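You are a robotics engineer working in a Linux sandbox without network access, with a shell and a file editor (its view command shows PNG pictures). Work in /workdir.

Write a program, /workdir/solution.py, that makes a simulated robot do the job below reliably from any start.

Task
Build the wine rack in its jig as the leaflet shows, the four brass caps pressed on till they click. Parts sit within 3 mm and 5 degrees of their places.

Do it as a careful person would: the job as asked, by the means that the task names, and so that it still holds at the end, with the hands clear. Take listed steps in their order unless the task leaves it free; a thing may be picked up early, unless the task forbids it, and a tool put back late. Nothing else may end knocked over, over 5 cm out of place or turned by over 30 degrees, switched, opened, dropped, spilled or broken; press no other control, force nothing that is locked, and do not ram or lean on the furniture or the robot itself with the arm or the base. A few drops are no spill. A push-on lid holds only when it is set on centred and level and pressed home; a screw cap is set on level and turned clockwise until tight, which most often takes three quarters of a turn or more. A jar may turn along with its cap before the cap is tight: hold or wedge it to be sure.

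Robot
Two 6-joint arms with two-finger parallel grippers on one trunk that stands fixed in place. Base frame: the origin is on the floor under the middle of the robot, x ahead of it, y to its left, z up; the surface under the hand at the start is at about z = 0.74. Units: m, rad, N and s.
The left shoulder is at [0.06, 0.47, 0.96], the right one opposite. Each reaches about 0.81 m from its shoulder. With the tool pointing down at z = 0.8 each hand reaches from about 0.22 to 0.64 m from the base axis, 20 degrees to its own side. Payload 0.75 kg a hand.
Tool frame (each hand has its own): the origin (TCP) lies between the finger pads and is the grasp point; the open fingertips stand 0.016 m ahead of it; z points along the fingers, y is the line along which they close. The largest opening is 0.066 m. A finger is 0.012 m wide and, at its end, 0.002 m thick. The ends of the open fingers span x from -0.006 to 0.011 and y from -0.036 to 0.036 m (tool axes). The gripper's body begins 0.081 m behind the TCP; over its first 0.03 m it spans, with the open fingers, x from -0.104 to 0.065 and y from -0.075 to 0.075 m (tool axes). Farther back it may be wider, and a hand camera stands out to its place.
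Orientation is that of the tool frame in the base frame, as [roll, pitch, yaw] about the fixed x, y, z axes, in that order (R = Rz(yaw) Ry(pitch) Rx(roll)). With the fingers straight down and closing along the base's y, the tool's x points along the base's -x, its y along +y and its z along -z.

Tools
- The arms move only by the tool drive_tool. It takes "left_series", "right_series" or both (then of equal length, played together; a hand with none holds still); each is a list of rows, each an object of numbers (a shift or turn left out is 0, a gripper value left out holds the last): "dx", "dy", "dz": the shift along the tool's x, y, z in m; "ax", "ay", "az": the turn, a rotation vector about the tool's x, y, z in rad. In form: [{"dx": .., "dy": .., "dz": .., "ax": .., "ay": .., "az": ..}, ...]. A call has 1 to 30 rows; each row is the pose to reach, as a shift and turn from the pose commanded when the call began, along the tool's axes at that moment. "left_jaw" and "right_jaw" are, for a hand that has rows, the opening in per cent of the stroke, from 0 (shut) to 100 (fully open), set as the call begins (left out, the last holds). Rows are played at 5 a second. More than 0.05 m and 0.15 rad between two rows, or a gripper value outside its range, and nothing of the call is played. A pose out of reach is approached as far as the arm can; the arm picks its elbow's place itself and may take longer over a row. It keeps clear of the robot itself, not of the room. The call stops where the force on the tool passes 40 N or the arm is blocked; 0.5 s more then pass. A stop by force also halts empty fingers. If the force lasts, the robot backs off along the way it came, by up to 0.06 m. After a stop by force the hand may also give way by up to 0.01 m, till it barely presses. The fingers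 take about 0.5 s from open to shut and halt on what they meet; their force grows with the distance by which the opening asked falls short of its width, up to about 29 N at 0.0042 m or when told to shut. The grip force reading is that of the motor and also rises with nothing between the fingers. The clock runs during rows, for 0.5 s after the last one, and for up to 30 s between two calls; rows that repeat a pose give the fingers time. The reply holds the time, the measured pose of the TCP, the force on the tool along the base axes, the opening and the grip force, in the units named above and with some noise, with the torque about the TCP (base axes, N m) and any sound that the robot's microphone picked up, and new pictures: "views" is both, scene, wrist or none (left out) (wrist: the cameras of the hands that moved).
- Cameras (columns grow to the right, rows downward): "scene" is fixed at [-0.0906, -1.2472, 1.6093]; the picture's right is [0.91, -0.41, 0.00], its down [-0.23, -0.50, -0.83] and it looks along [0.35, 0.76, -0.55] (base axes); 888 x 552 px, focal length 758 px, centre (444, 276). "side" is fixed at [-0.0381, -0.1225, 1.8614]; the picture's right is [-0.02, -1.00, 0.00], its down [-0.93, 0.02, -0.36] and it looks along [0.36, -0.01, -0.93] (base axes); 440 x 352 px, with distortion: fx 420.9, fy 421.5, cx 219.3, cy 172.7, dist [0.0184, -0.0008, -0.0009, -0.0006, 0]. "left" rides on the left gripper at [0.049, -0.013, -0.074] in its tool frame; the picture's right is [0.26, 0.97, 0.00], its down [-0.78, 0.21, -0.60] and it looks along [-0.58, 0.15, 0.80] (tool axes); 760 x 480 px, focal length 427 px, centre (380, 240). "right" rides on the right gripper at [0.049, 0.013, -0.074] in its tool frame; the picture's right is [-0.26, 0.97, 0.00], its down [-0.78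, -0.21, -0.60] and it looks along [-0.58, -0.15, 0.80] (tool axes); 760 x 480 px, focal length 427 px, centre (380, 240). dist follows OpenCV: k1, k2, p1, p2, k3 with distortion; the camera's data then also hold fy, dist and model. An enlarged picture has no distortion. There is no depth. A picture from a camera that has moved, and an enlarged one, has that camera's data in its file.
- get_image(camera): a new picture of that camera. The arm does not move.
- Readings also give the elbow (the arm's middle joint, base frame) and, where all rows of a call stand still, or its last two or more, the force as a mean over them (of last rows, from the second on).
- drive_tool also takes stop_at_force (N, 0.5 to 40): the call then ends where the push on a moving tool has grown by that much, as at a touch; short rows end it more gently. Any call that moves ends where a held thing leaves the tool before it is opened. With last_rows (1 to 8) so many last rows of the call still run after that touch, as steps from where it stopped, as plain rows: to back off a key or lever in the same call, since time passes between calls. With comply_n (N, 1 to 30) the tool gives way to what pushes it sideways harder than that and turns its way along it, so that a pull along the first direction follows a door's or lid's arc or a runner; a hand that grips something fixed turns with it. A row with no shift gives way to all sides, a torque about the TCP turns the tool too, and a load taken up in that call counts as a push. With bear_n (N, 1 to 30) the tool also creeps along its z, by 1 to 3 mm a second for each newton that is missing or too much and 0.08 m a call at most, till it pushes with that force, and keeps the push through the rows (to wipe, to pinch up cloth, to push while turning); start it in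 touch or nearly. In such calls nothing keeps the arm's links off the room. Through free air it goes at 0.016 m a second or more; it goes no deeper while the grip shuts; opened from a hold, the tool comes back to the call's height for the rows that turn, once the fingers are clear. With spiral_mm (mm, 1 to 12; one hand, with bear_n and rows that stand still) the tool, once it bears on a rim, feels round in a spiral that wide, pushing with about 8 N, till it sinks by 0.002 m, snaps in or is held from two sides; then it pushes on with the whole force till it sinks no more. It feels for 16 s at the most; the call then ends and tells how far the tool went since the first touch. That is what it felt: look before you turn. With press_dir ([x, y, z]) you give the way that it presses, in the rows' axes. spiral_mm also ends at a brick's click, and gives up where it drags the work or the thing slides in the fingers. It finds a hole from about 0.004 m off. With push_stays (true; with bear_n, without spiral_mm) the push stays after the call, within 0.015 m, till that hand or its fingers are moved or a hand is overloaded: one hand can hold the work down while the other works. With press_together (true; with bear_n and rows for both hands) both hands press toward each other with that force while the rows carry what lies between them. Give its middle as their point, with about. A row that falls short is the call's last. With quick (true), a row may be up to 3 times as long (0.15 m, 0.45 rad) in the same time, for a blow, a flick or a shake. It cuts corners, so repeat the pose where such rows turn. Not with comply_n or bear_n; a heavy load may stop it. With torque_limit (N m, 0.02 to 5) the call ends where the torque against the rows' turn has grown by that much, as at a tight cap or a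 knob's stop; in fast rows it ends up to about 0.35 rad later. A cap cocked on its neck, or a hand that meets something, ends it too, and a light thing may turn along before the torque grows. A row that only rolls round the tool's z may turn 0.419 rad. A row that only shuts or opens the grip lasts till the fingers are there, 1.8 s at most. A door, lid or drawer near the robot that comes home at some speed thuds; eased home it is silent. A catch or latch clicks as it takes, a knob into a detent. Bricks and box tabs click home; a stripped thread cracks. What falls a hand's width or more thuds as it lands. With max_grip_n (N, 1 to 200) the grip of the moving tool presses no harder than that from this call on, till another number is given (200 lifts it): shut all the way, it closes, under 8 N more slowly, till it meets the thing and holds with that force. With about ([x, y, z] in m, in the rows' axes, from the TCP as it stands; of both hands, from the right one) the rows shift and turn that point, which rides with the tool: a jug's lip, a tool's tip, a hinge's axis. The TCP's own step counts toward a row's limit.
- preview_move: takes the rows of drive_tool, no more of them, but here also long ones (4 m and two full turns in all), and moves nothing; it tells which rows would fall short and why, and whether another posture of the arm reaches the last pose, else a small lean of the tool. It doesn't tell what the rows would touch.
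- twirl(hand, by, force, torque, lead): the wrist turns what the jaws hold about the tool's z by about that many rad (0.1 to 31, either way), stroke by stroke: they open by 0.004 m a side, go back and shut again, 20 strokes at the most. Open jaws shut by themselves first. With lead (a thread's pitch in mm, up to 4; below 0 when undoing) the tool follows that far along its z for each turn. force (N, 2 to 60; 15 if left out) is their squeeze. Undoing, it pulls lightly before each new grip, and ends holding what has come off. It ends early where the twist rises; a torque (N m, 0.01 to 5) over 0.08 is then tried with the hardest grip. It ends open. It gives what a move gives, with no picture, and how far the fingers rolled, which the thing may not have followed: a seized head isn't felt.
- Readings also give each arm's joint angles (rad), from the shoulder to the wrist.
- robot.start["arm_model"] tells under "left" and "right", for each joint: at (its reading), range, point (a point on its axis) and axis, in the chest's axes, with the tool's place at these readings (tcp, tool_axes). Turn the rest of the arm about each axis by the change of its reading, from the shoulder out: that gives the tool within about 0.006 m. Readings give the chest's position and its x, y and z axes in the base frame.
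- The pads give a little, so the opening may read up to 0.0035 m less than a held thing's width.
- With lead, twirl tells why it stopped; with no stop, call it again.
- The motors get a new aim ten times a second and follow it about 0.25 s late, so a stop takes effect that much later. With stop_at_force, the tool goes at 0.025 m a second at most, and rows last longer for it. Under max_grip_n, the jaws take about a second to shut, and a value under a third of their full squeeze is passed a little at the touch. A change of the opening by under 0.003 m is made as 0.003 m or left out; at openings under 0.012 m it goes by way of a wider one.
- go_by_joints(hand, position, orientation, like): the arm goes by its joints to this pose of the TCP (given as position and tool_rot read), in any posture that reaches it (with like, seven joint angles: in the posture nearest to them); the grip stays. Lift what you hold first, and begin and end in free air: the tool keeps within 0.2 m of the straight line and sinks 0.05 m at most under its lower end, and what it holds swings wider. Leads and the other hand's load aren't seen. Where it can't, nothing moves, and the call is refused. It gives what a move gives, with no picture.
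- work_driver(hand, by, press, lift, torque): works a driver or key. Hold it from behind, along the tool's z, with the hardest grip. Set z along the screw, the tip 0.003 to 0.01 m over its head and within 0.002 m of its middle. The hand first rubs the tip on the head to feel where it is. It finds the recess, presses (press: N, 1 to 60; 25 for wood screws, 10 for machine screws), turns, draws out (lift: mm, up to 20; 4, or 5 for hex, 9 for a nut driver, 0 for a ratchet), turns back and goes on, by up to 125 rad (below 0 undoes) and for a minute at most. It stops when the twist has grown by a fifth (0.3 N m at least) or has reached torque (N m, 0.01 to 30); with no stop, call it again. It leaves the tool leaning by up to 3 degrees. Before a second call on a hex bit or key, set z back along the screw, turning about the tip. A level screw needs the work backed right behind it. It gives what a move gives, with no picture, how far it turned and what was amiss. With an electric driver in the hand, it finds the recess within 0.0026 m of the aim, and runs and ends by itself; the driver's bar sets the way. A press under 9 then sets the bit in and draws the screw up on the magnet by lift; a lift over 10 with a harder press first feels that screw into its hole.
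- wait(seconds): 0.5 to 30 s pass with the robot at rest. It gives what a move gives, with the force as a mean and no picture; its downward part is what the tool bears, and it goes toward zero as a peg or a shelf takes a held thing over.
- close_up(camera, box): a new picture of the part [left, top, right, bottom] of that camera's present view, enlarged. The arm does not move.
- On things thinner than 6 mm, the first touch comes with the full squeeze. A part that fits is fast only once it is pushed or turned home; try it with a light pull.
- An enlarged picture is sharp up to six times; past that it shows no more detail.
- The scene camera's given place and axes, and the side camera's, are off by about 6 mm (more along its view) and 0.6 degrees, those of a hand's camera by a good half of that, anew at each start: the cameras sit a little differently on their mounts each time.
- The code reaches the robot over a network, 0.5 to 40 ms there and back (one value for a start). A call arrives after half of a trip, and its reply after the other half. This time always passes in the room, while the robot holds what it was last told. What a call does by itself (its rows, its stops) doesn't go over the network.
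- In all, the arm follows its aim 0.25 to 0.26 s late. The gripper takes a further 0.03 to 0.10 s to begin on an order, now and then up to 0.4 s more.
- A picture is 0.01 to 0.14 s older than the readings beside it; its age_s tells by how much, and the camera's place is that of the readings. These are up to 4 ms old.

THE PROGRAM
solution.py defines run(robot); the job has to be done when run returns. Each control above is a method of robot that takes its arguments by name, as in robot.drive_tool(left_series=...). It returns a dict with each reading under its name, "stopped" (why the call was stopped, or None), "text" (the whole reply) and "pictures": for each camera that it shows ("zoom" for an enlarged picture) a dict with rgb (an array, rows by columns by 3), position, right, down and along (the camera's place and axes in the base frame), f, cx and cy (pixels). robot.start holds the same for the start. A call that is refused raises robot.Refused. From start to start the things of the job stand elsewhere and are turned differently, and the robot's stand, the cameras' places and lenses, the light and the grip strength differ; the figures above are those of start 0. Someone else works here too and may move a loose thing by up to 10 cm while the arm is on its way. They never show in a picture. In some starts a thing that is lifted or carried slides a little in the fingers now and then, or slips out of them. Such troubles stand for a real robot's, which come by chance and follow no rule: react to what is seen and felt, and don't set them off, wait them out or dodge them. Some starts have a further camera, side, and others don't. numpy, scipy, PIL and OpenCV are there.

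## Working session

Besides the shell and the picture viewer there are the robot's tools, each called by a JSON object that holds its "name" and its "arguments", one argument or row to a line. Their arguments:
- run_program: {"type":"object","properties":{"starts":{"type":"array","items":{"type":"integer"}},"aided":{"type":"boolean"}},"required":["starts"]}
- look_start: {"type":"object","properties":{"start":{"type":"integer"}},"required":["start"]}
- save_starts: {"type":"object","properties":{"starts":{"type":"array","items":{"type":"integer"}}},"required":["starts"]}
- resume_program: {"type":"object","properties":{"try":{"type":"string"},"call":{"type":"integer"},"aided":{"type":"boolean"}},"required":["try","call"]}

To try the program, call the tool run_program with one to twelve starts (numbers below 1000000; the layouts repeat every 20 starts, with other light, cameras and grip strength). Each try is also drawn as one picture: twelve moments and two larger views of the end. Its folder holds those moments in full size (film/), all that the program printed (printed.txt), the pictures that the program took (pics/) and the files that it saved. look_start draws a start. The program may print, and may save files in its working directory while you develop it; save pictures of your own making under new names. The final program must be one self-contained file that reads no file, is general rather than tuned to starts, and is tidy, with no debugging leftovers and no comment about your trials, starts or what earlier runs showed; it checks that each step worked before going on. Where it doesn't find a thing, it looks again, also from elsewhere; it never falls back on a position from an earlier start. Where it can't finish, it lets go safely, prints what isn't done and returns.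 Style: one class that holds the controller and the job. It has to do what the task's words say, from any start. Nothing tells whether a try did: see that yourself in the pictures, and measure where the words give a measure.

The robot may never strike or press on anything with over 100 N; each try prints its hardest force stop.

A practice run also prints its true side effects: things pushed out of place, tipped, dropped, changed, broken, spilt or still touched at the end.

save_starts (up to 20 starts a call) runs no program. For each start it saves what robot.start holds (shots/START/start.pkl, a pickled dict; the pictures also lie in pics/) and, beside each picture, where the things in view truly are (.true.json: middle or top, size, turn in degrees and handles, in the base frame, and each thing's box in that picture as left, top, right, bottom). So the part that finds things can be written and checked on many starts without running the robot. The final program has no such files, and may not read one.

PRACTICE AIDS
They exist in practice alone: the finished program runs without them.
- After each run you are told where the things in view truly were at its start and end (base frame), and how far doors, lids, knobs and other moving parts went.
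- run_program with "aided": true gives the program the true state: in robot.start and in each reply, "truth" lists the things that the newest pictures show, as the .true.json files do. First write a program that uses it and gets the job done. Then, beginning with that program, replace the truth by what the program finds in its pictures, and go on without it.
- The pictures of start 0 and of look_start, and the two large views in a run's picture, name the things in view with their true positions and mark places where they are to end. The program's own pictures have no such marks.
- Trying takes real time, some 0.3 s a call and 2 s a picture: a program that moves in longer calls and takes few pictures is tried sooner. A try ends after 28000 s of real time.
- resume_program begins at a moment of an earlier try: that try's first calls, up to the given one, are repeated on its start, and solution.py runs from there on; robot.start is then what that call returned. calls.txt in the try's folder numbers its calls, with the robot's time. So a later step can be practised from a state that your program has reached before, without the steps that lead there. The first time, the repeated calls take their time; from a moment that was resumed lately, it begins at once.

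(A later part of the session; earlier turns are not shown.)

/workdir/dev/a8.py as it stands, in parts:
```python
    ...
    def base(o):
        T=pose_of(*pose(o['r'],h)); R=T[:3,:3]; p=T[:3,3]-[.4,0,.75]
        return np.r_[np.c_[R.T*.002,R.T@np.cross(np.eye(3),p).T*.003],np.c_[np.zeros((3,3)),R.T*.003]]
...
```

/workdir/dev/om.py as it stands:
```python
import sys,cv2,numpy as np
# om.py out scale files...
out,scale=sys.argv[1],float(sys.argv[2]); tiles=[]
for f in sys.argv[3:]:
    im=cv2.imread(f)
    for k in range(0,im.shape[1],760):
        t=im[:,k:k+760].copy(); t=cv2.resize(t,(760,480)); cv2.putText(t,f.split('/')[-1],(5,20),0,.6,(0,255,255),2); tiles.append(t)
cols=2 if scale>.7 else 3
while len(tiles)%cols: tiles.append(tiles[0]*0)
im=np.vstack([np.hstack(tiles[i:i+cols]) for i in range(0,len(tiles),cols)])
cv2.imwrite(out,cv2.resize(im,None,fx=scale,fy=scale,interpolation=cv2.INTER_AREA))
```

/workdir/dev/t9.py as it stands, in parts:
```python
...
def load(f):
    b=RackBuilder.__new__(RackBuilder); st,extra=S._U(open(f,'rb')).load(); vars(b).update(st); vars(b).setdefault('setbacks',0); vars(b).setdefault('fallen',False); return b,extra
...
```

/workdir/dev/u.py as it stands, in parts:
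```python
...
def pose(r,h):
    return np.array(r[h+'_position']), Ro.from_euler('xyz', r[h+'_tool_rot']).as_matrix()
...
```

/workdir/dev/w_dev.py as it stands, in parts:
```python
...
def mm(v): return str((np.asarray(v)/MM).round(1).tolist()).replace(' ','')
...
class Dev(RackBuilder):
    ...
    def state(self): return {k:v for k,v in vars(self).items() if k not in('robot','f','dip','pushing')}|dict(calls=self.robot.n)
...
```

```bash
cd /workdir/runs; for s in 55 60; do echo "=== $s"; grep -nE 'PLAN|False|LOSE|survey|STOP|HEARD|failed|ASIDE|LETGO|EXC|END' 027_start$s/dbg.txt | cut -c1-150 | sed -n '7,$p'; done
```

```text
=== 55
15:52 74   obs False r 0.0mm 0.00d  0.0s
17:55 78 survey ['cap'] [('cap', '[165.1,-42.7,-8.0]'), ('cap', '[210.3,-34.2,-8.0]')]
24:73 122 survey [] []
25:73 122 PLAN 0 cap right cost 1.7 tilt 36 roll 0 at [-0.0,0.0,9.0] from [165.2,-43.9,-8.0] to [80.0,-172.0,-8.0] 4.0s
37:94 165 PLAN 0 cap right cost 3.3 tilt -45 roll -3 at [0.0,0.0,10.7] from [209.4,-35.3,-8.0] to [-88.0,188.0,-8.0] 5.6s
38:98 179   obs False r 0.0mm 0.00d part [-0.0,0.0,0.0] [-0.0, 0.0, -0.0]  1.1s
39:98 179  LOSE cap [209.4,-35.3,-8.0]
40:98 179  take False width 31.8
44:108 197 survey [] []
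45:108 197 PLAN 0 cap right cost 3.6 tilt -47 roll -8 at [0.0,-0.0,12.0] from [209.2,-35.0,-8.0] to [-88.0,188.0,-8.0] 8.1s
46:112 216   obs False r 0.0mm 0.00d part [0.0,-0.0,0.0] [-0.0, 0.0, 0.0]  1.2s
47:112 216  LOSE cap [209.2,-35.0,-8.0]
48:112 216  take False width 31.8
66:171 308 survey [] []
67:171 308 PLAN 0 cap right cost 3.0 tilt -45 roll 1 at [0.0,-0.0,9.3] from [209.4,-35.3,-8.0] to [-112.0,188.0,-8.0] 5.4s
68:175 326   obs False r 0.0mm 0.00d part [-0.0,-0.0,0.0] [0.0, -0.0, 0.0]  0.8s
69:175 326  LOSE cap [209.4,-35.3,-8.0]
70:175 326  take False width 31.8
74:186 345 survey [] []
75:186 345 PLAN 0 cap right cost 2.9 tilt -45 roll 1 at [0.0,-0.0,9.6] from [209.3,-35.1,-8.0] to [-88.0,188.0,-8.0] 5.6s
76:190 360   obs False r 0.0mm 0.00d part [-0.0,-0.0,0.0] [0.0, 0.0, 0.0]  1.0s
77:190 360  LOSE cap [209.3,-35.1,-8.0]
78:190 360  take False width 31.8
82:201 380 survey [] []
83:201 380 PLAN 0 cap right cost 3.0 tilt -45 roll -0 at [-0.0,0.0,9.4] from [209.2,-35.2,-8.0] to [-112.0,188.0,-8.0] 5.6s
84:205 395   obs False r 0.0mm 0.00d part [0.0,0.0,0.0] [-0.0, 0.0, 0.0]  0.9s
85:205 395  LOSE cap [209.2,-35.2,-8.0]
86:205 395  take False width 31.8
104:262 477 survey [] []
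105:262 477 PLAN 0 cap right cost 3.2 tilt -42 roll 0 at [0.0,-0.0,9.1] from [209.1,-35.0,-8.0] to [-88.0,188.0,-8.0] 4.7s
131:328 584 survey [] []
132:328 584 PLAN 0 rail right cost 1.0 tilt -30 roll 0 at [-52.0,0.0,0.8] from [-144.6,267.1,1.2] to [104.0,0.0,9.0] 6.4s
149:357 635 PLAN 1 rail right cost 0.1 tilt 18 roll 0 at [20.0,0.0,0.3] from [-149.9,-242.5,1.4] to [-104.0,0.0,9.0] 3.8s
166:386 686 PLAN 2 cross left cost 0.9 tilt 30 roll 0 at [52.0,0.0,0.8] from [205.1,328.8,0.4] to [0.0,104.0,9.0] 4.8s
184:425 758 PLAN 3 cross right cost 0.0 tilt 6 roll 0 at [-20.0,0.0,-0.5] from [-24.0,-335.9,1.2] to [0.0,-104.0,9.0] 3.0s
202:455 803 PLAN 4 middle right cost 0.1 tilt 6 roll 0 at [20.0,0.0,-0.5] from [75.4,-325.3,-0.7] to [0.0,0.0,9.0] 2.0s
220:488 855 PLAN 5 key right cost 0.1 tilt 12 roll 0 at [-20.0,0.0,-0.1] from [125.3,-290.0,-0.4] to [0.0,0.0,9.0] 1.8s
238:518 904 PLAN 6 middle left cost 2.5 tilt 6 roll 0 at [-20.0,0.0,-0.5] from [67.9,311.3,-0.3] to [-160.0,284.0,1.0] 4.3s
250:541 944 PLAN 6 post right cost 1.6 tilt 60 roll 0 at [0.0,0.0,93.8] from [182.5,76.0,13.6] to [-104.0,-104.0,18.0] 6.5s
268:575 1015 PLAN 7 post left cost 0.4 tilt 42 roll 0 at [0.0,0.0,50.1] from [183.1,174.8,13.2] to [-104.0,104.0,18.0] 4.3s
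286:606 1068 PLAN 8 post right cost 0.7 tilt 54 roll 0 at [0.0,0.0,94.0] from [182.8,25.1,13.1] to [104.0,-104.0,18.0] 1.8s
304:637 1124 PLAN 9 post left cost 0.7 tilt 48 roll 0 at [0.0,-0.0,80.1] from [183.0,124.4,13.6] to [104.0,104.0,18.0] 0.8s
322:665 1162 PLAN 10 rail right cost 0.4 tilt 36 roll 0 at [-20.0,0.0,1.0] from [-79.7,-268.2,0.3] to [104.0,0.0,132.0] 1.1s
340:696 1209 PLAN 11 rail left cost 0.1 tilt 24 roll 0 at [-20.0,0.0,0.6] from [-50.3,278.5,0.4] to [-104.0,0.0,132.0] 0.6s
358:728 1265 PLAN 12 cross left cost 0.1 tilt 18 roll 0 at [20.0,0.0,0.3] from [11.1,284.9,0.2] to [0.0,104.0,132.0] 1.2s
376:759 1315 PLAN 13 cross right cost 0.0 tilt 6 roll 0 at [-20.0,0.0,-0.5] from [26.0,-298.0,0.1] to [0.0,-104.0,132.0] 0.6s
394:792 1376 PLAN 14 middle right cost 1.5 tilt 30 roll 0 at [36.0,0.0,0.8] from [-160.6,283.9,0.3] to [0.0,0.0,132.0] 1.2s
412:830 1457 PLAN 15 key left cost 0.6 tilt 36 roll 0 at [36.0,0.0,1.0] from [137.3,305.1,-0.7] to [0.0,0.0,132.0] 0.5s
430:863 1511 PLAN 16 cap right cost 0.0 tilt 12 roll 0 at [0.0,0.0,7.9] from [78.6,-170.4,-8.0] to [-104.0,-104.0,143.0] 3.0s
452:897 1564    HEARD snap
456:898 1566 PLAN 17 cap right cost 0.9 tilt 36 roll 0 at [-0.0,-0.0,9.0] from [178.5,-111.0,-8.3] to [-104.0,104.0,143.0] 1.8s
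478:934 1619    HEARD snap
482:935 1621 PLAN 18 cap right cost 0.4 tilt 36 roll 0 at [-0.0,0.0,9.0] from [205.0,-163.9,-8.5] to [104.0,-104.0,143.0] 1.1s
503:968 1667    HEARD snap
507:969 1669 PLAN 19 cap left cost 0.3 tilt 36 roll 0 at [0.0,0.0,9.0] from [-88.0,188.0,-8.2] to [104.0,104.0,143.0] 0.6s
528:1003 1724    HEARD snap
532:1009 1738 END built 20 cpu 345
=== 60
17:55 74 survey ['rail'] [('cross', '[-140.8,-298.3,1.1]')]
21:64 111 survey [] []
22:64 111 PLAN 0 cap right cost 1.3 tilt 24 roll 0 at [-0.0,-0.0,8.6] from [167.9,-34.0,-8.0] to [176.0,-148.0,-8.0] 5.2s
34:83 150 PLAN 0 rail right cost 0.3 tilt 36 roll 0 at [20.0,0.0,1.0] from [-142.4,-268.3,0.9] to [104.0,0.0,9.0] 10.1s
51:113 212 PLAN 1 rail left cost 0.2 tilt 30 roll 0 at [-20.0,0.0,0.8] from [-86.1,303.9,1.2] to [-104.0,0.0,9.0] 8.5s
68:141 264 PLAN 2 cross left cost 0.2 tilt 24 roll 0 at [-20.0,0.0,0.6] from [-20.5,318.4,1.0] to [0.0,104.0,9.0] 9.2s
86:170 314 PLAN 3 cross right cost 0.0 tilt 6 roll 0 at [-20.0,0.0,-0.5] from [19.5,-315.4,1.0] to [0.0,-104.0,9.0] 7.7s
104:199 359 PLAN 4 middle right cost 0.0 tilt 6 roll 0 at [-20.0,0.0,-0.5] from [79.1,-295.7,0.4] to [0.0,0.0,9.0] 6.7s
105:203 374   obs False r 0.0mm 0.00d part [0.0,-0.0,0.0] [0.0, -0.0, -0.0]  [sup 0.52 part 5,10/97 fill 0.00] 1.2s
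106:203 374  LOSE middle [79.1,-295.7,0.4]
107:203 374  take False width 29.9
111:215 395 survey [] []
112:215 395 PLAN 4 middle right cost 0.0 tilt 6 roll 0 at [-20.0,0.0,-0.5] from [18.6,-342.5,1.0] to [0.0,0.0,9.0] 7.1s
125:239 443  enter False [[0.6,0.1,1.2],[0.7,0.7,7.7]]
133:248 454  enter False [[0.7,0.3,3.4],[0.7,-0.3,0.9]]
139:255 461  enter False [[0.4,0.6,3.3],[0.4,0.6,1.6]]
148:270 474  lower False [[0.4,0.2,-5.2],[0.5,0.5,-0.9]]
158:286 488  lower False [[0.7,0.8,-4.8],[0.7,0.2,-0.8]]
168:302 502  lower False [[0.6,0.2,-5.2],[0.6,0.2,-0.8]]
173:308 508  enter False [[-0.2,0.4,3.2],[-0.2,0.1,0.9]]
183:324 522  lower False [[0.6,0.5,-5.1],[0.6,-0.3,-1.3]]
184:325 524  ASIDE
205:385 610 survey [] []
206:385 610 PLAN 4 middle right cost 0.0 tilt -0 roll 0 at [-20.0,0.0,-1.0] from [-159.5,16.9,1.0] to [0.0,0.0,9.0] 8.6s
219:407 650  enter False [[-0.2,-0.0,3.3],[-0.2,0.3,1.7]]
225:414 657  enter False [[-0.5,0.5,3.3],[-0.5,0.7,1.8]]
230:420 662  enter False [[0.6,0.3,3.2],[0.6,-0.3,1.3]]
240:433 674 PLAN 5 key right cost 0.1 tilt 12 roll 0 at [20.0,0.0,-0.1] from [185.3,-353.4,0.6] to [0.0,0.0,9.0] 7.3s
258:464 729 PLAN 6 middle left cost 1.8 tilt 6 roll 0 at [-20.0,0.0,-0.5] from [71.8,271.4,0.5] to [-88.0,284.0,1.0] 9.5s
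270:486 772 PLAN 6 post right cost 0.6 tilt 48 roll 0 at [0.0,0.0,94.1] from [183.1,125.2,13.6] to [-104.0,-104.0,18.0] 13.4s
288:519 841 PLAN 7 post left cost 0.2 tilt 36 roll 0 at [0.0,-0.0,50.0] from [182.9,175.2,13.7] to [-104.0,104.0,18.0] 9.4s
291:527 863   settle False 4 [[-1.9,2.6,-4.3],[-1.9,2.6,-4.3]]
292:528 865  take False width 29.9
293:528 865 PLAN 7 post left cost 0.2 tilt 36 roll 0 at [0.0,-0.0,50.0] from [182.6,175.6,13.7] to [-104.0,104.0,18.0] 10.8s
311:555 907 PLAN 8 post right cost 0.1 tilt 36 roll 0 at [0.0,0.0,50.0] from [182.4,25.7,13.5] to [104.0,-104.0,18.0] 8.5s
329:590 975 PLAN 9 post right cost 0.2 tilt 36 roll 0 at [0.0,0.0,50.0] from [182.7,75.2,13.8] to [104.0,104.0,18.0] 6.2s
347:622 1024 PLAN 10 cap right cost 3.1 tilt -36 roll 11 at [0.0,-0.0,12.4] from [221.8,56.7,-8.0] to [128.0,-172.0,-8.0] 8.2s
359:643 1067 PLAN 10 rail right cost 0.2 tilt 18 roll 0 at [20.0,0.0,0.3] from [-77.0,-326.3,0.5] to [104.0,0.0,132.0] 4.4s
377:672 1112 PLAN 11 rail left cost 0.3 tilt 30 roll 0 at [-20.0,0.0,0.8] from [-145.1,304.0,0.5] to [-104.0,0.0,132.0] 0.9s
395:703 1164 PLAN 12 cross left cost 0.2 tilt 24 roll 0 at [20.0,0.0,0.6] from [26.9,299.3,0.3] to [0.0,104.0,132.0] 1.4s
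413:737 1219 PLAN 13 cross right cost 0.1 tilt 12 roll 0 at [20.0,0.0,-0.1] from [-27.5,-294.4,0.5] to [0.0,-104.0,132.0] 0.6s
431:767 1259 PLAN 14 middle right cost 0.6 tilt -30 roll 0 at [20.0,-0.0,0.8] from [-90.5,287.2,-0.0] to [0.0,0.0,132.0] 0.7s
437:781 1290    STOP stopped in row 5 (right hand): the held thing left the tool; the commanded pose is now the
438:781 1290   travel failed right [ 0.    0.   -0.    0.    0.    0.01]
439:781 1290  LOSE middle [0.1,0.4,166.9]
443:792 1305 survey [] []
444:792 1305 PLAN 14 middle right cost 0.0 tilt 6 roll 0 at [-20.0,0.0,-0.5] from [-2.0,7.1,158.4] to [0.0,0.0,132.0] 5.8s
448:805 1335  take False width 30.0
463:854 1406 survey [] []
464:854 1406 PLAN 14 middle right cost 0.2 tilt 18 roll 0 at [-36.0,0.0,0.3] from [-5.4,1.2,157.7] to [0.0,0.0,132.0] 3.9s
468:862 1423  take False width 30.0
469:862 1423 PLAN 14 middle right cost 0.0 tilt 6 roll 0 at [20.0,0.0,-0.5] from [-1.9,0.6,157.7] to [0.0,0.0,132.0] 4.0s
470:865 1430   obs False r 0.0mm 0.00d part [-0.0,0.0,0.0] [0.0, 0.0, 0.0]  [sup 0.63 part 62,82/174 fill 0.88] [sup 0.62 part 54,76/171 fill 0.89] [s
471:865 1430  LOSE middle [-1.9,0.6,157.7]
472:865 1430  take False width 30.0
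476:874 1446 survey [] []
477:874 1446 PLAN 14 middle right cost 0.0 tilt -0 roll 0 at [-20.0,0.0,-1.0] from [-4.6,-0.1,141.4] to [0.0,0.0,132.0] 3.9s
495:903 1490 PLAN 15 key left cost 0.4 tilt 36 roll 0 at [36.0,0.0,1.0] from [121.2,272.0,-0.4] to [0.0,0.0,132.0] 0.6s
512:931 1533 PLAN 16 cap right cost 0.0 tilt 6 roll 0 at [0.0,0.0,7.5] from [130.8,-397.3,-8.3] to [-104.0,-104.0,143.0] 2.7s
533:965 1586    HEARD snap
537:966 1588 PLAN 17 cap left cost 0.3 tilt 30 roll 0 at [0.0,0.0,8.8] from [198.1,233.6,-8.0] to [-104.0,104.0,143.0] 2.7s
558:1001 1640    HEARD snap
562:1002 1643 PLAN 18 cap right cost 0.0 tilt 12 roll 0 at [0.0,0.0,7.9] from [130.1,-170.0,-8.1] to [104.0,-104.0,143.0] 1.6s
583:1036 1689    HEARD snap
587:1037 1691 PLAN 19 cap right cost 0.2 tilt 30 roll 0 at [0.0,0.0,8.8] from [175.5,-149.9,-8.7] to [104.0,104.0,143.0] 0.5s
608:1076 1757    HEARD snap
612:1082 1770 END built 20 cpu 448
```

```bash
cd /workdir/dev; sed -n '104,131p' ../runs/027_start55/dbg.txt | cut -c1-200; R=../runs/027_start55; python3 om.py m1.png 0.8 $R/o0098.jpg $R/o0112.jpg $R/o0175.jpg $R/o0205.jpg $(ls $R/o026[3-9].jpg $R/o027*.jpg | head -2)
```

```text
262 477 survey [] []
262 477 PLAN 0 cap right cost 3.2 tilt -42 roll 0 at [0.0,-0.0,9.1] from [209.1,-35.0,-8.0] to [-88.0,188.0,-8.0] 4.7s
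266 493   obs True r 5.3mm 0.26d part [0.5,-0.2,-0.2] [0.0, -0.0, -0.0]  [sup 0.64 part 31,40/43 fill 0.87] 1.2s
268 497   settle True 2 [[-1.9,-0.6,-2.6],[-1.9,-0.6,-2.6]]
269 499   settle True 1 [[0.7,0.5,1.2],[0.7,0.5,1.2]]
272 502   obs True r 1.7mm 0.11d part [-0.2,-0.2,0.1] [-0.0, -1.0, 0.1]  [sup 0.65 part 30,48/52 fill 0.81] 0.2s
272 502  take True width 21.0
275 508   obs True r 1.3mm 0.23d part [0.0,-0.0,-0.1] [-0.1, -0.4, 0.1]  [sup 0.62 part 35,49/51 fill 0.81] 0.2s
276 510   settle True 1 [[-0.8,0.3,0.4],[-0.8,0.3,0.4]]
277 510   obs True r 0.9mm 0.05d part [-0.0,-0.0,0.1] [-0.1, -0.1, 0.1]  [sup 0.59 part 36,50/51 fill 0.81] 0.2s
278 511   settle True 1 [[0.2,0.1,-0.5],[0.2,0.1,-0.5]]
281 514   obs True r 0.4mm 0.10d part [0.8,0.8,-0.6] [-0.2, -0.2, -0.1]  [sup 0.64 part 32,40/42 fill 0.89] 0.5s
281 514  release True [-0.5,1.0,0.0]
287 528   obs True l 2.3mm 0.37d  0.2s
290 532   obs True l 0.7mm 0.11d  0.2s
293 536   obs True l 0.2mm 0.09d  0.2s
296 540   obs True l 0.1mm 0.09d  0.3s
299 544   obs True l 0.4mm 0.04d  0.2s
302 547   obs True l 0.6mm 0.11d  0.3s
305 551   obs True l 1.0mm 0.18d  0.3s
310 561   obs True r 0.9mm 0.22d  0.3s
313 565   obs True r 0.8mm 0.27d  0.3s
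316 569   obs True r 0.5mm 0.23d  0.3s
319 573   obs True r 0.3mm 0.17d  0.3s
322 576   obs True r 0.4mm 0.19d  0.2s
325 580   obs True r 0.4mm 0.15d  0.2s
328 584   obs True r 1.2mm 0.14d  0.3s
328 584 survey [] []
```

View /workdir/dev/m1.png

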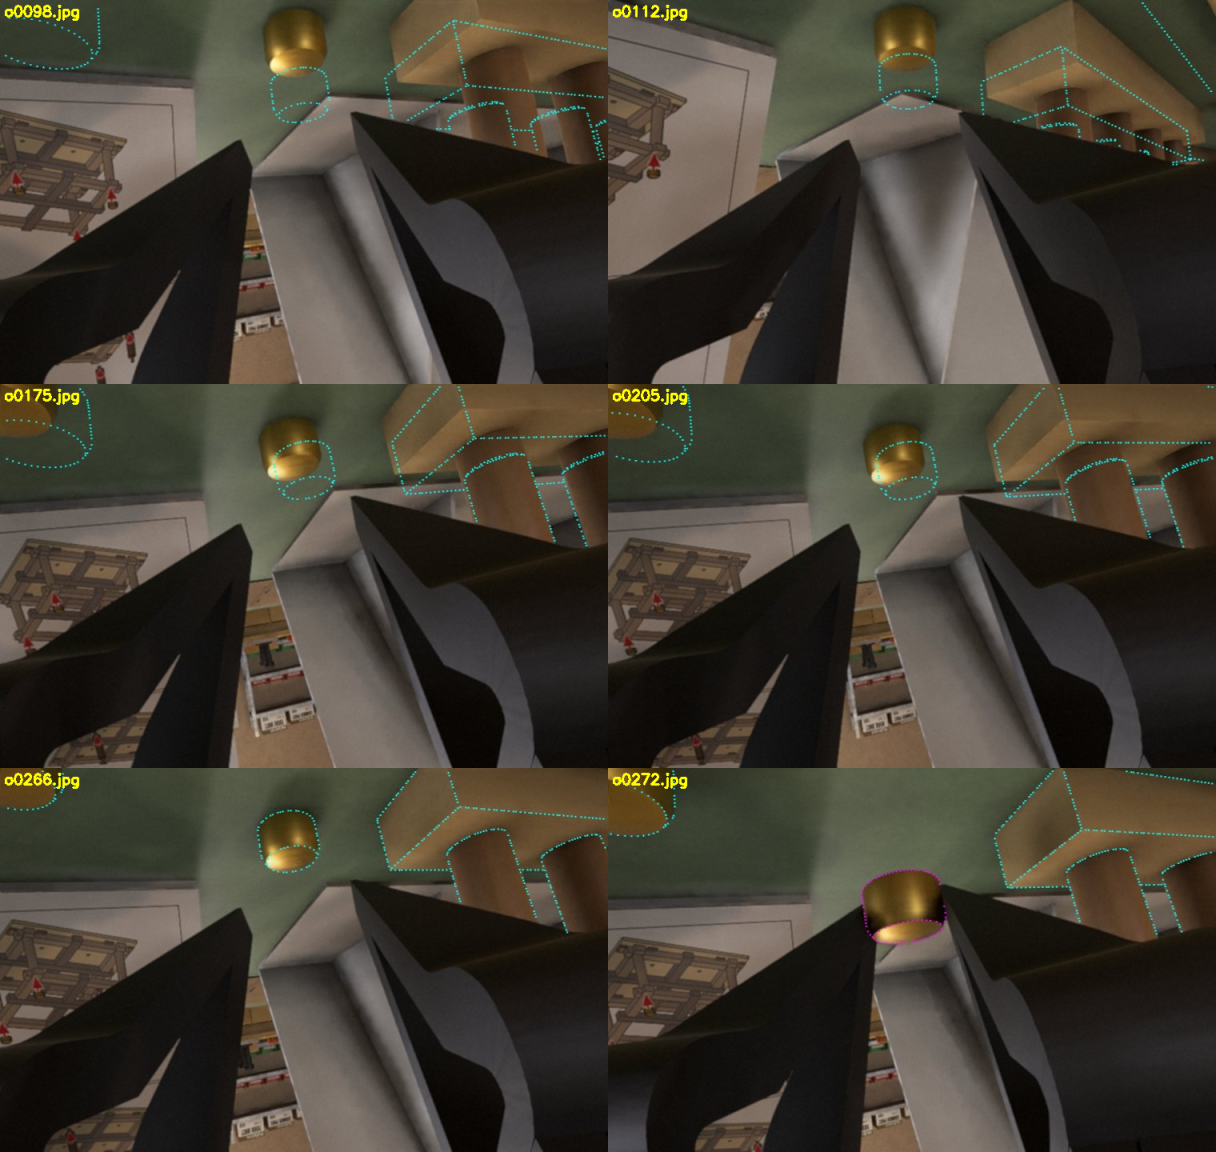

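```bash
cd /workdir/dev; sed -n '1,66p' ../runs/027_start55/dbg.txt | cut -c1-130; cat > t25.py <<'E'
from t9 import *
import glob,re
for d in ('027_start55','020_start35'):
  fs=sorted(glob.glob('../runs/'+d+'/state*.pkl'),key=lambda f:int(re.findall(r'state(\d+)',f)[0]))
  for f in fs[:8:2]+fs[-1:]:
    b,_=load(f)
    for a in b.arms: print(f[-14:],a.name[0],np.degrees(a.errors[:6]).round(1),mm(a.base.pose[:3,3]),np.degrees(a.errors[9:12]).round(1),mm(a.errors[12:15]),np.degrees(a.errors[15:18]).round(1),mm(a.jaws.pose[:3,3]))
E
python3 t25.py
```

```text
8 9   obs True l 83.3mm 17.03d  0.2s
8 9   obs True r 79.2mm 15.27d  0.2s
13 20   obs False l 0.0mm 0.00d  1.3s
16 25   obs True l 15.0mm 2.09d  0.1s
19 29   obs False l 0.0mm 0.00d  0.0s
22 33   obs True l 0.9mm 0.38d  0.1s
25 36   obs False l 0.0mm 0.00d  0.0s
28 40   obs False l 0.0mm 0.00d  0.0s
31 45   obs True l 4.9mm 2.71d  0.1s
37 56   obs True r 8.6mm 1.50d  0.4s
40 60   obs True r 7.1mm 0.57d  0.1s
43 64   obs False r 0.0mm 0.00d  0.0s
46 67   obs True r 2.0mm 0.66d  0.0s
49 71   obs False r 0.0mm 0.00d  0.0s
52 74   obs False r 0.0mm 0.00d  0.0s
55 78   obs True r 3.5mm 0.47d  0.1s
55 78 survey ['cap'] [('cap', '[165.1,-42.7,-8.0]'), ('cap', '[210.3,-34.2,-8.0]')]
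58 103   obs True r 1.2mm 0.37d  0.2s
61 107   obs True r 4.4mm 1.54d  0.2s
64 111   obs True r 2.6mm 0.41d  0.3s
67 115   obs True r 1.4mm 0.34d  0.2s
70 118   obs True r 1.1mm 0.08d  0.2s
73 122   obs True r 2.1mm 0.13d  0.3s
73 122 survey [] []
73 122 PLAN 0 cap right cost 1.7 tilt 36 roll 0 at [-0.0,0.0,9.0] from [165.2,-43.9,-8.0] to [80.0,-172.0,-8.0] 4.0s
79 145   obs True r 5.6mm 0.48d part [-0.2,-3.8,-0.1] [0.0, -0.0, -0.0]  [sup 0.41 part 34,45/61 fill 0.91] 0.4s
80 147   settle True 1 [[-1.5,-0.1,-0.5],[-1.5,-0.1,-0.5]]
81 149   settle True 1 [[0.9,-0.2,0.1],[0.9,-0.2,0.1]]
84 152   obs True r 4.3mm 0.13d part [-0.0,-0.1,0.4] [0.1, 0.2, 0.0]  [sup 0.60 part 39,53/74 fill 0.90] 0.2s
84 152  take True width 20.7
87 157   obs True r 5.1mm 0.18d part [-0.3,0.1,0.3] [0.1, 0.3, -0.0]  [sup 0.44 part 37,47/74 fill 0.94] 0.2s
88 159   settle True 1 [[-1.2,-0.1,0.9],[-1.2,-0.1,0.9]]
89 159   obs True r 3.3mm 0.30d part [-0.0,0.1,0.1] [0.0, -0.5, -0.0]  [sup 0.53 part 36,46/72 fill 0.93] 0.2s
91 161   settle True 2 [[0.1,-0.3,0.3],[0.1,-0.3,0.3]]
94 165   obs True r 3.9mm 0.33d part [-1.0,0.6,-0.5] [0.3, -0.8, 0.1]  [sup 0.63 part 37,46/59 fill 0.95] 0.4s
94 165  release True [-0.4,1.4,0.0]
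94 165 PLAN 0 cap right cost 3.3 tilt -45 roll -3 at [0.0,0.0,10.7] from [209.4,-35.3,-8.0] to [-88.0,188.0,-8.0] 5.6s
98 179   obs False r 0.0mm 0.00d part [-0.0,0.0,0.0] [-0.0, 0.0, -0.0]  1.1s
98 179  LOSE cap [209.4,-35.3,-8.0]
98 179  take False width 31.8
102 190   obs True r 0.4mm 0.24d  0.2s
105 194   obs True r 1.5mm 0.38d  0.2s
108 197   obs True r 2.2mm 0.49d  0.2s
108 197 survey [] []
108 197 PLAN 0 cap right cost 3.6 tilt -47 roll -8 at [0.0,-0.0,12.0] from [209.2,-35.0,-8.0] to [-88.0,188.0,-8.0] 8.1s
112 216   obs False r 0.0mm 0.00d part [0.0,-0.0,0.0] [-0.0, 0.0, 0.0]  1.2s
112 216  LOSE cap [209.2,-35.0,-8.0]
112 216  take False width 31.8
118 230   obs True l 9.4mm 0.38d  0.3s
121 234   obs True l 5.5mm 0.63d  0.2s
124 238   obs True l 1.6mm 0.19d  0.2s
127 242   obs True l 0.2mm 0.37d  0.3s
130 246   obs True l 2.5mm 0.27d  0.2s
133 249   obs True l 0.5mm 0.22d  0.2s
136 253   obs True l 1.5mm 0.50d  0.2s
142 266   obs True r 3.3mm 0.55d  0.2s
145 270   obs True r 2.2mm 0.42d  0.2s
148 274   obs True r 2.0mm 0.35d  0.3s
151 278   obs True r 1.5mm 0.34d  0.3s
154 282   obs True r 1.3mm 0.57d  0.2s
157 285   obs True r 1.1mm 0.32d  0.2s
160 289   obs True r 2.7mm 0.27d  0.2s
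163 292   obs True r 1.6mm 0.34d  0.2s
168 305   obs True r 1.1mm 0.25d  0.2s
171 308   obs True r 1.1mm 0.15d  0.2s
171 308 survey [] []
55/state73.pkl l [ 2.9  0.9 -0.2 -2.2  3.3 -2.9] [-387.7,574.6,217.6] [-0.3  0.4 11.5] [2.1,-1.0,-2.3] [ 1.4  0.5 -0.5] [2.9,1.0,0.1]
55/state73.pkl r [ 3.2 -0.4 -1.1  0.2 -1.6 -0.2] [-414.7,-402.0,208.4] [-0.5  0.7 12.7] [9.2,0.8,2.9] [-0.5 -0.4 -0. ] [-1.5,-0.9,-1.5]
5/state108.pkl l [ 2.9  0.9 -0.2 -2.2  3.3 -2.9] [-387.7,574.6,217.6] [-0.3  0.4 11.5] [2.1,-1.0,-2.3] [ 1.4  0.5 -0.5] [2.9,1.0,0.1]
5/state108.pkl r [ 3.1  0.1 -1.9 -0.6 -1.7 -0.6] [-418.1,-391.8,209.0] [-0.1  1.5 12.3] [7.5,0.4,-2.4] [-0.3 -0.1 -0.1] [-1.4,-0.9,-1.7]
5/state186.pkl l [ 3.1  0.6 -1.4 -2.8  4.9 -2.4] [-390.2,566.5,206.9] [-0.3  0.2 12.5] [0.9,-0.8,-0.2] [ 0.4  0.2 -0.4] [2.9,0.9,0.0]
5/state186.pkl r [ 3.  -0.5 -1.1 -0.  -1.8 -0.8] [-415.6,-388.8,207.5] [-0.4  1.  12.1] [4.2,0.1,-1.3] [ 0.  -0.3 -0.1] [-1.4,-0.9,-1.7]
5/state262.pkl l [ 3.2  0.6 -1.1 -2.6  4.7 -2.2] [-391.6,563.2,208.7] [-0.3  0.2 12.7] [-0.1,-0.7,-0.7] [ 0.4  0.4 -0.4] [2.9,0.9,0.0]
5/state262.pkl r [ 3.  -0.4 -1.1 -0.  -1.7 -0.7] [-415.5,-388.3,208.8] [-0.3  0.9 12.1] [3.0,0.3,0.2] [ 0.1 -0.3 -0.1] [-1.4,-0.9,-1.7]
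5/state969.pkl l [ 3.2 -0.5 -0.  -2.6  4.1 -2. ] [-392.7,556.1,210.5] [-0.   0.6 12.8] [-3.6,-0.8,-1.0] [ 0.2  0.3 -0.3] [2.9,0.9,0.0]
5/state969.pkl r [ 3.  -0.5 -0.9 -0.  -1.7 -0.6] [-415.0,-387.1,210.3] [-0.3  0.8 12.2] [0.5,0.9,1.6] [ 0.2 -0.3 -0.1] [-1.5,-1.0,-1.2]
35/state43.pkl l [-0.3  0.4 -0.9 -2.3  4.  -2.6] [-396.6,555.7,210.9] [-0.1  0.4 -1.4] [-1.8,-1.7,0.2] [ 0.1  0.3 -0.4] [1.3,2.3,-2.3]
35/state43.pkl r [-0.5 -0.4 -0.9 -0.3 -0.9 -0.1] [-412.5,-386.0,210.2] [ 0.1  0.2 -2.2] [-1.0,3.0,-0.9] [-0.5 -0.3 -0. ] [-2.6,-3.8,4.7]
35/state84.pkl l [-0.3  0.4 -0.9 -2.3  4.  -2.6] [-396.6,555.7,210.9] [-0.1  0.4 -1.4] [-1.8,-1.7,0.2] [ 0.1  0.3 -0.4] [1.3,2.3,-2.3]
35/state84.pkl r [-0.6 -0.2 -0.8 -0.2 -1.7 -0.3] [-415.1,-387.3,206.5] [ 0.3  0.3 -2.2] [1.0,4.9,-5.1] [-0.1 -0.1 -0.1] [-2.4,-4.5,4.9]
5/state139.pkl l [-0.4 -0.  -0.2 -2.4  4.1 -2.9] [-392.0,556.9,209.1] [-0.2  0.2 -1.6] [-1.9,-3.4,1.5] [ 0.2 -0.  -0.5] [1.6,2.8,-2.3]
5/state139.pkl r [-0.6 -0.4 -0.8 -0.2 -1.7 -0.4] [-415.0,-386.9,207.8] [ 0.1  0.5 -2.2] [1.1,5.0,-4.9] [-0.1 -0.1 -0.1] [-2.4,-4.6,5.0]
5/state204.pkl l [-0.4 -0.6 -0.1 -2.6  4.2 -2.8] [-391.3,556.7,208.7] [ 0.2  0.4 -1.6] [-2.3,-3.2,1.7] [ 0.3 -0.1 -0.5] [1.6,2.8,-2.4]
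5/state204.pkl r [-0.6 -0.5 -0.8 -0.1 -1.7 -0.4] [-415.1,-386.7,208.1] [-0.1  0.6 -2.2] [1.2,5.0,-5.0] [-0.  -0.1 -0.1] [-2.5,-4.6,5.2]
5/state752.pkl l [-0.4 -0.5 -0.  -2.6  4.1 -2.8] [-392.0,556.4,210.3] [ 0.1  0.4 -1.6] [-2.5,-3.4,2.1] [ 0.3 -0.2 -0.5] [1.6,2.8,-2.7]
5/state752.pkl r [-0.6 -0.5 -0.8 -0.1 -1.8 -0.4] [-414.7,-386.9,208.7] [-0.1  0.7 -2.2] [1.3,5.1,-5.0] [ 0.1 -0.1 -0.1] [-2.6,-4.8,5.3]
```

```bash
cd /workdir/runs; for d in 02[0-7]_start*; do [ -f $d/dbg.txt ] && echo $d $(head -2 $d/dbg.txt | awk '{print $4,$5,$6,$7}'); done | sort -k5 -n -r | head -12; cd ../dev; python3 om.py m1.png 0.8 ../runs/027_start55/o0008.jpg $(ls ../runs/027_start55/pics/*left.png | sed -n 2p); grep -nA28 'def oblongs' src/c_vision.py;  grep -nA22 'def table_map' src/c_vision.py
```

```text
027_start55 True l 83.3mm 17.03d True r 79.2mm 15.27d
024_start41 True l 42.8mm 8.03d True r 68.9mm 10.59d
027_start61 True l 43.5mm 7.80d True r 68.0mm 10.67d
024_start49 True l 51.6mm 6.78d True r 39.8mm 11.39d
020_start35 True l 57.1mm 5.81d True r 33.7mm 4.14d
021_start23 True l 105.0mm 5.68d True r 97.3mm 7.85d
027_start50 True l 25.1mm 5.66d True r 23.0mm 7.07d
020_start21 True l 39.3mm 5.55d True r 41.8mm 6.24d
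021_start29 True l 45.7mm 4.41d True r 42.4mm 8.76d
024_start40 True l 38.9mm 4.03d True r 33.6mm 3.13d
027_start57 True l 16.3mm 3.40d True r 18.0mm 1.57d
020_start37 True l 18.6mm 3.38d True r 20.7mm 2.01d
305:def oblongs(inside, around, length, width, yaws, count):
306-    """The likeliest places in a map for an oblong of one material amid another: scores and poses, best first."""
307-    n = int(np.hypot(length, width) / 2 * MM / MAP_CELL) + 4
308-    offsets = np.mgrid[-n:n + 1, -n:n + 1].transpose(1, 2, 0) * MAP_CELL / MM
309-    best, best_yaw, cores = np.zeros(inside.shape), np.zeros(inside.shape, int), []
310-    for k, yaw in enumerate(yaws):
311-        beyond = (np.abs(offsets @ turn(2, yaw)[:2, :2]) - [length / 2, width / 2]).max(-1)
312-        core, rim = beyond < -1, (beyond > 2) & (beyond < 11)
313-        within, without = [cv2.filter2D(chance, -1, np.float32(mask / mask.sum()), borderType=cv2.BORDER_CONSTANT)
314-                           for chance, mask in ((inside, core), (around, rim))]
315-        score = within * (.3 + .7 * without)
316-        best_yaw[score > best], best = k, np.maximum(best, score)
317-        cores.append(np.argwhere(core) - n)
318-    peaks = np.argwhere((best == cv2.dilate(best, np.ones((5, 5)))) & (best > .13))
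319-    found, taken = [], np.zeros(inside.shape, bool)
320-    for i, j in peaks[np.argsort(-best[tuple(peaks.T)])][:20 * count]:
321-        cells = tuple(np.clip(cores[best_yaw[i, j]] + [i, j], 0, np.array(inside.shape) - 1).T)
322-        if taken[cells].mean() < .15:
323-            taken[cells] = True
324-            found.append((best[i, j], shift(*MAP_GRID[i, j]) @ turn(2, yaws[best_yaw[i, j]])))
325-    return found[:count]
326-
327-
289:def table_map(views, scenery, z):
290-    """The materials as seen from above at height z, leaving out what the scenery explains or hides."""
291-    points = np.dstack([MAP_GRID, np.full(MAP_GRID.shape[:2], z)])
292-    total, weights = np.zeros((*MAP_GRID.shape[:2], len(COLOURS))), 1e-6
293-    for view in views:
294-        pixels, size = pixel_grid(view, 4)
295-        free = (cast(view, pixels, scenery)[2] < 0).reshape(size).astype(np.float32)
296-        pixel, depth = project(view, points)
297-        at = (pixel + .5).astype(np.float32)
298-        sight = points - world(view.camera)[:3, 3]
299-        weight = cv2.remap(cv2.erode(free, None), at / 4 - .5, None, cv2.INTER_NEAREST) * (depth > .02)
300-        weight = (weight * sight[..., 2] ** 6 / (sight ** 2).sum(-1) ** 4).astype(np.float32)[..., None]
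301-        total, weights = total + weight * cv2.remap(view.chance, at / 2 - .5, None, cv2.INTER_LINEAR), weights + weight
302-    return total / weights
303-
304-
305-def oblongs(inside, around, length, width, yaws, count):
306-    """The likeliest places in a map for an oblong of one material amid another: scores and poses, best first."""
307-    n = int(np.hypot(length, width) / 2 * MM / MAP_CELL) + 4
308-    offsets = np.mgrid[-n:n + 1, -n:n + 1].transpose(1, 2, 0) * MAP_CELL / MM
309-    best, best_yaw, cores = np.zeros(inside.shape), np.zeros(inside.shape, int), []
310-    for k, yaw in enumerate(yaws):
311-        beyond = (np.abs(offsets @ turn(2, yaw)[:2, :2]) - [length / 2, width / 2]).max(-1)
```

View /workdir/dev/m1.png

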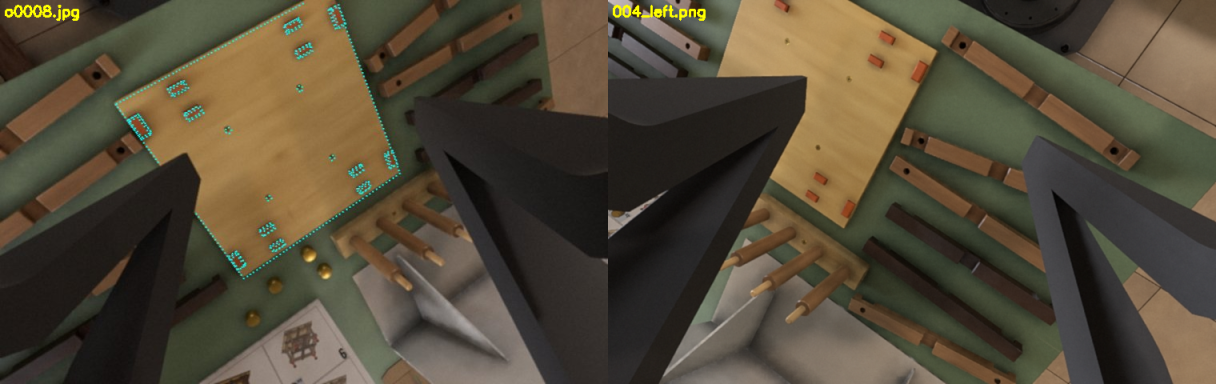

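```bash
cd /workdir/dev; sed -n '112,148p;206,240p' ../runs/027_start60/dbg.txt | cut -c1-170; R=../runs/027_start60; python3 om.py m1.png 0.8 $R/o0239.jpg $R/o0270.jpg $R/o0407.jpg
```

```text
215 395 PLAN 4 middle right cost 0.0 tilt 6 roll 0 at [-20.0,0.0,-0.5] from [18.6,-342.5,1.0] to [0.0,0.0,9.0] 7.1s
219 414   obs True r 0.5mm 0.03d part [-0.1,-0.2,-0.1] [-0.0, 0.0, 0.0]  [sup 0.70 part 161,211/239 fill 0.94] 0.2s
220 416   settle True 1 [[-1.8,0.4,-0.2],[-1.8,0.4,-0.2]]
222 419   settle True 2 [[0.4,0.2,-0.6],[0.4,0.2,-0.6]]
225 422   obs True r 0.4mm 0.03d part [-2.0,-0.7,2.2] [0.8, -0.8, -0.2]  [sup 0.65 part 125,174/204 fill 0.90] 0.2s
225 422  take True width 18.9
231 439  watcher True [107.4,186.9,191.2] 0.3s
233 439   obs True r 1.1mm 0.29d l 1.2mm 0.14d part [2.4,0.1,-0.3] [0.1, 0.4, 0.0]  [sup 0.58 part 243,387/467 fill 0.53] 0.5s
234 441   settle True 1 [[0.1,0.3,0.3],[0.1,0.6,1.4]]
236 441   obs True r 0.3mm 0.06d l 0.3mm 0.04d part [-0.0,-0.0,0.3] [-0.0, -0.1, -0.0]  [sup 0.56 part 246,416/493 fill 0.54] 0.5s
236 441   dip [[0.3,0.6,-5.3],[0.3,1.2,-4.4]]
237 443   dip [[0.7,-0.0,4.0],[0.7,0.3,3.6]]
239 443   obs True r 0.2mm 0.10d l 0.1mm 0.08d part [-0.2,-0.0,0.2] [0.0, 1.9, -0.0]  [sup 0.55 part 230,400/476 fill 0.50] 1.0s
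239 443  enter False [[0.6,0.1,1.2],[0.7,0.7,7.7]]
242 446   obs True r 0.4mm 0.03d l 0.1mm 0.02d part [0.3,0.0,-0.2] [0.0, 0.1, 0.1]  [sup 0.55 part 244,401/492 fill 0.53] 0.6s
242 446   dip [[-0.1,0.3,-11.7],[0.0,1.3,-5.2]]
243 448   dip [[-1.6,0.3,-2.6],[-1.6,0.7,-3.7]]
244 450   dip [[-1.8,-0.1,-2.4],[-1.8,0.7,-3.9]]
245 452   dip [[0.8,-1.2,2.2],[0.8,-0.4,1.8]]
246 454   dip [[1.1,-1.2,2.6],[1.1,-0.3,2.5]]
248 454   obs True r 0.4mm 0.07d l 0.2mm 0.03d part [-0.2,-0.0,-0.2] [-0.1, -0.7, 0.1]  [sup 0.54 part 221,372/475 fill 0.50] [sup 0.55 part 232,399/478 fill 0.50] 1.4s
248 454  enter False [[0.7,0.3,3.4],[0.7,-0.3,0.9]]
251 456   obs True r 0.2mm 0.09d l 0.3mm 0.05d part [0.2,-0.1,0.1] [-0.1, 0.2, 0.1]  [sup 0.55 part 245,424/499 fill 0.50] 0.6s
251 456   dip [[1.0,-1.2,-3.3],[1.0,0.4,-4.9]]
252 459   dip [[0.1,-1.0,1.5],[0.1,-1.3,1.1]]
253 461   dip [[-0.2,0.1,2.6],[-0.2,0.8,2.4]]
255 461   obs True r 0.2mm 0.06d l 0.1mm 0.07d part [-0.2,-0.0,0.1] [-0.0, -0.4, -0.0]  [sup 0.54 part 226,380/474 fill 0.51] 1.4s
255 461  enter False [[0.4,0.6,3.3],[0.4,0.6,1.6]]
258 464   obs True r 0.3mm 0.03d l 0.1mm 0.02d part [0.1,-0.0,-0.0] [-0.0, -0.1, -0.0]  [sup 0.54 part 243,411/493 fill 0.53] 0.6s
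258 464   dip [[0.6,0.1,-4.2],[0.6,0.3,-5.9]]
259 466   dip [[0.6,-0.0,4.3],[0.6,1.1,4.2]]
261 466   obs True r 0.2mm 0.05d l 0.1mm 0.02d part [0.3,-0.1,0.3] [-0.0, 1.3, -0.0]  [sup 0.54 part 226,395/473 fill 0.49] 1.1s
261 466  enter True [[1.1,0.3,2.6],[1.1,1.2,7.3]]
264 469   obs True r 0.3mm 0.09d l 0.1mm 0.03d part [-0.2,-0.0,-0.2] [0.0, 1.0, -0.1]  [sup 0.55 part 232,396/473 fill 0.46] 1.4s
267 472   obs True r 0.4mm 0.07d l 0.2mm 0.04d part [-0.0,0.0,0.0] [0.0, 1.3, -0.0]  [sup 0.55 part 230,399/479 fill 0.47] 1.1s
270 474   obs True r 0.3mm 0.06d l 0.0mm 0.02d part [-0.4,-0.0,-0.2] [0.0, 0.9, -0.1]  [sup 0.55 part 230,399/474 fill 0.46] 0.9s
270 474  lower False [[0.4,0.2,-5.2],[0.5,0.5,-0.9]]
385 610 PLAN 4 middle right cost 0.0 tilt -0 roll 0 at [-20.0,0.0,-1.0] from [-159.5,16.9,1.0] to [0.0,0.0,9.0] 8.6s
389 626   obs True r 0.2mm 0.02d part [-0.2,0.2,-0.0] [0.0, 0.0, -0.0]  [sup 0.62 part 147,204/227 fill 0.89] 0.3s
390 629   settle True 1 [[0.8,0.3,-0.6],[0.8,0.3,-0.6]]
391 630   settle True 1 [[0.2,0.2,-0.7],[0.2,0.2,-0.7]]
394 634   obs True r 0.1mm 0.02d part [-3.1,-0.9,2.8] [0.5, -1.5, -0.6]  [sup 0.60 part 130,176/205 fill 0.90] 0.2s
394 634  take True width 18.9
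399 646  watcher True [108.5,185.8,193.6] 0.3s
401 646   obs True r 0.3mm 0.15d l 0.6mm 0.07d part [2.4,0.2,-0.5] [0.3, 0.7, 0.1]  [sup 0.59 part 254,397/481 fill 0.54] 0.5s
402 648   settle True 1 [[0.3,-0.2,1.6],[0.3,-0.2,1.8]]
404 648   obs True r 0.4mm 0.02d l 0.1mm 0.07d part [-0.3,-0.0,0.3] [0.1, 0.1, 0.0]  [sup 0.54 part 239,417/502 fill 0.50] 0.6s
404 648   dip [[0.3,0.4,-4.2],[0.3,0.3,-3.8]]
405 650   dip [[-0.0,-1.1,2.6],[-0.0,-0.6,2.9]]
407 650   obs True r 0.1mm 0.05d l 0.3mm 0.08d part [-0.2,0.0,-0.1] [0.0, -0.5, 0.1]  [sup 0.54 part 224,401/478 fill 0.49] 1.1s
407 650  enter False [[-0.2,-0.0,3.3],[-0.2,0.3,1.7]]
410 652   obs True r 0.1mm 0.05d l 0.1mm 0.02d part [0.8,0.1,-0.1] [0.1, -0.0, -0.0]  [sup 0.56 part 243,413/498 fill 0.51] 0.7s
410 652   dip [[1.2,-0.1,-5.1],[1.2,0.4,-6.5]]
411 655   dip [[0.5,0.6,1.7],[0.5,1.1,2.4]]
412 657   dip [[0.3,-0.5,2.1],[0.3,-0.5,2.9]]
414 657   obs True r 0.3mm 0.07d l 0.1mm 0.01d part [-0.7,-0.1,0.2] [-0.0, -0.6, 0.1]  [sup 0.55 part 230,400/474 fill 0.50] 1.0s
414 657  enter False [[-0.5,0.5,3.3],[-0.5,0.7,1.8]]
417 659   obs True r 0.1mm 0.07d l 0.1mm 0.02d part [-0.0,-0.0,0.1] [0.0, -0.0, 0.1]  [sup 0.55 part 239,417/498 fill 0.50] 0.5s
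417 659   dip [[-0.3,0.3,-2.5],[-0.3,1.3,-3.1]]
418 662   dip [[0.0,-0.9,2.7],[0.0,-0.3,2.5]]
420 662   obs True r 0.2mm 0.03d l 0.1mm 0.03d part [0.7,0.0,-0.3] [-0.0, -0.4, -0.0]  [sup 0.55 part 231,400/476 fill 0.49] 1.3s
420 662  enter False [[0.6,0.3,3.2],[0.6,-0.3,1.3]]
423 664   obs True r 0.2mm 0.05d l 0.1mm 0.02d part [-0.6,0.0,0.0] [-0.0, 0.0, 0.0]  [sup 0.54 part 240,413/501 fill 0.50] 0.5s
423 664   dip [[0.7,0.2,-3.9],[0.7,0.8,-5.2]]
424 667   dip [[0.6,2.0,6.7],[0.6,1.2,7.3]]
426 667   obs True r 0.1mm 0.05d l 0.1mm 0.02d part [0.9,-0.1,0.1] [-0.0, -0.5, -0.1]  [sup 0.55 part 231,407/475 fill 0.50] 1.1s
426 667  enter True [[1.2,2.4,7.6],[1.2,1.0,6.1]]
429 669   obs True r 0.2mm 0.04d l 0.0mm 0.01d part [0.2,0.0,-0.0] [0.1, -0.1, -0.1]  [sup 0.56 part 232,393/464 fill 0.49] 1.0s
429 669  lower True [[1.0,2.1,-0.1],[1.0,1.2,-0.2]]
433 674   obs True r 0.3mm 0.06d l 0.1mm 0.10d part [1.4,1.0,-1.0] [-0.6, 0.0, -0.2]  [sup 0.61 part 309,482/527 fill 0.54] 1.2s
433 674  release True [0.4,-0.3,-0.8]
433 674 PLAN 5 key right cost 0.1 tilt 12 roll 0 at [20.0,0.0,-0.1] from [185.3,-353.4,0.6] to [0.0,0.0,9.0] 7.3s
```

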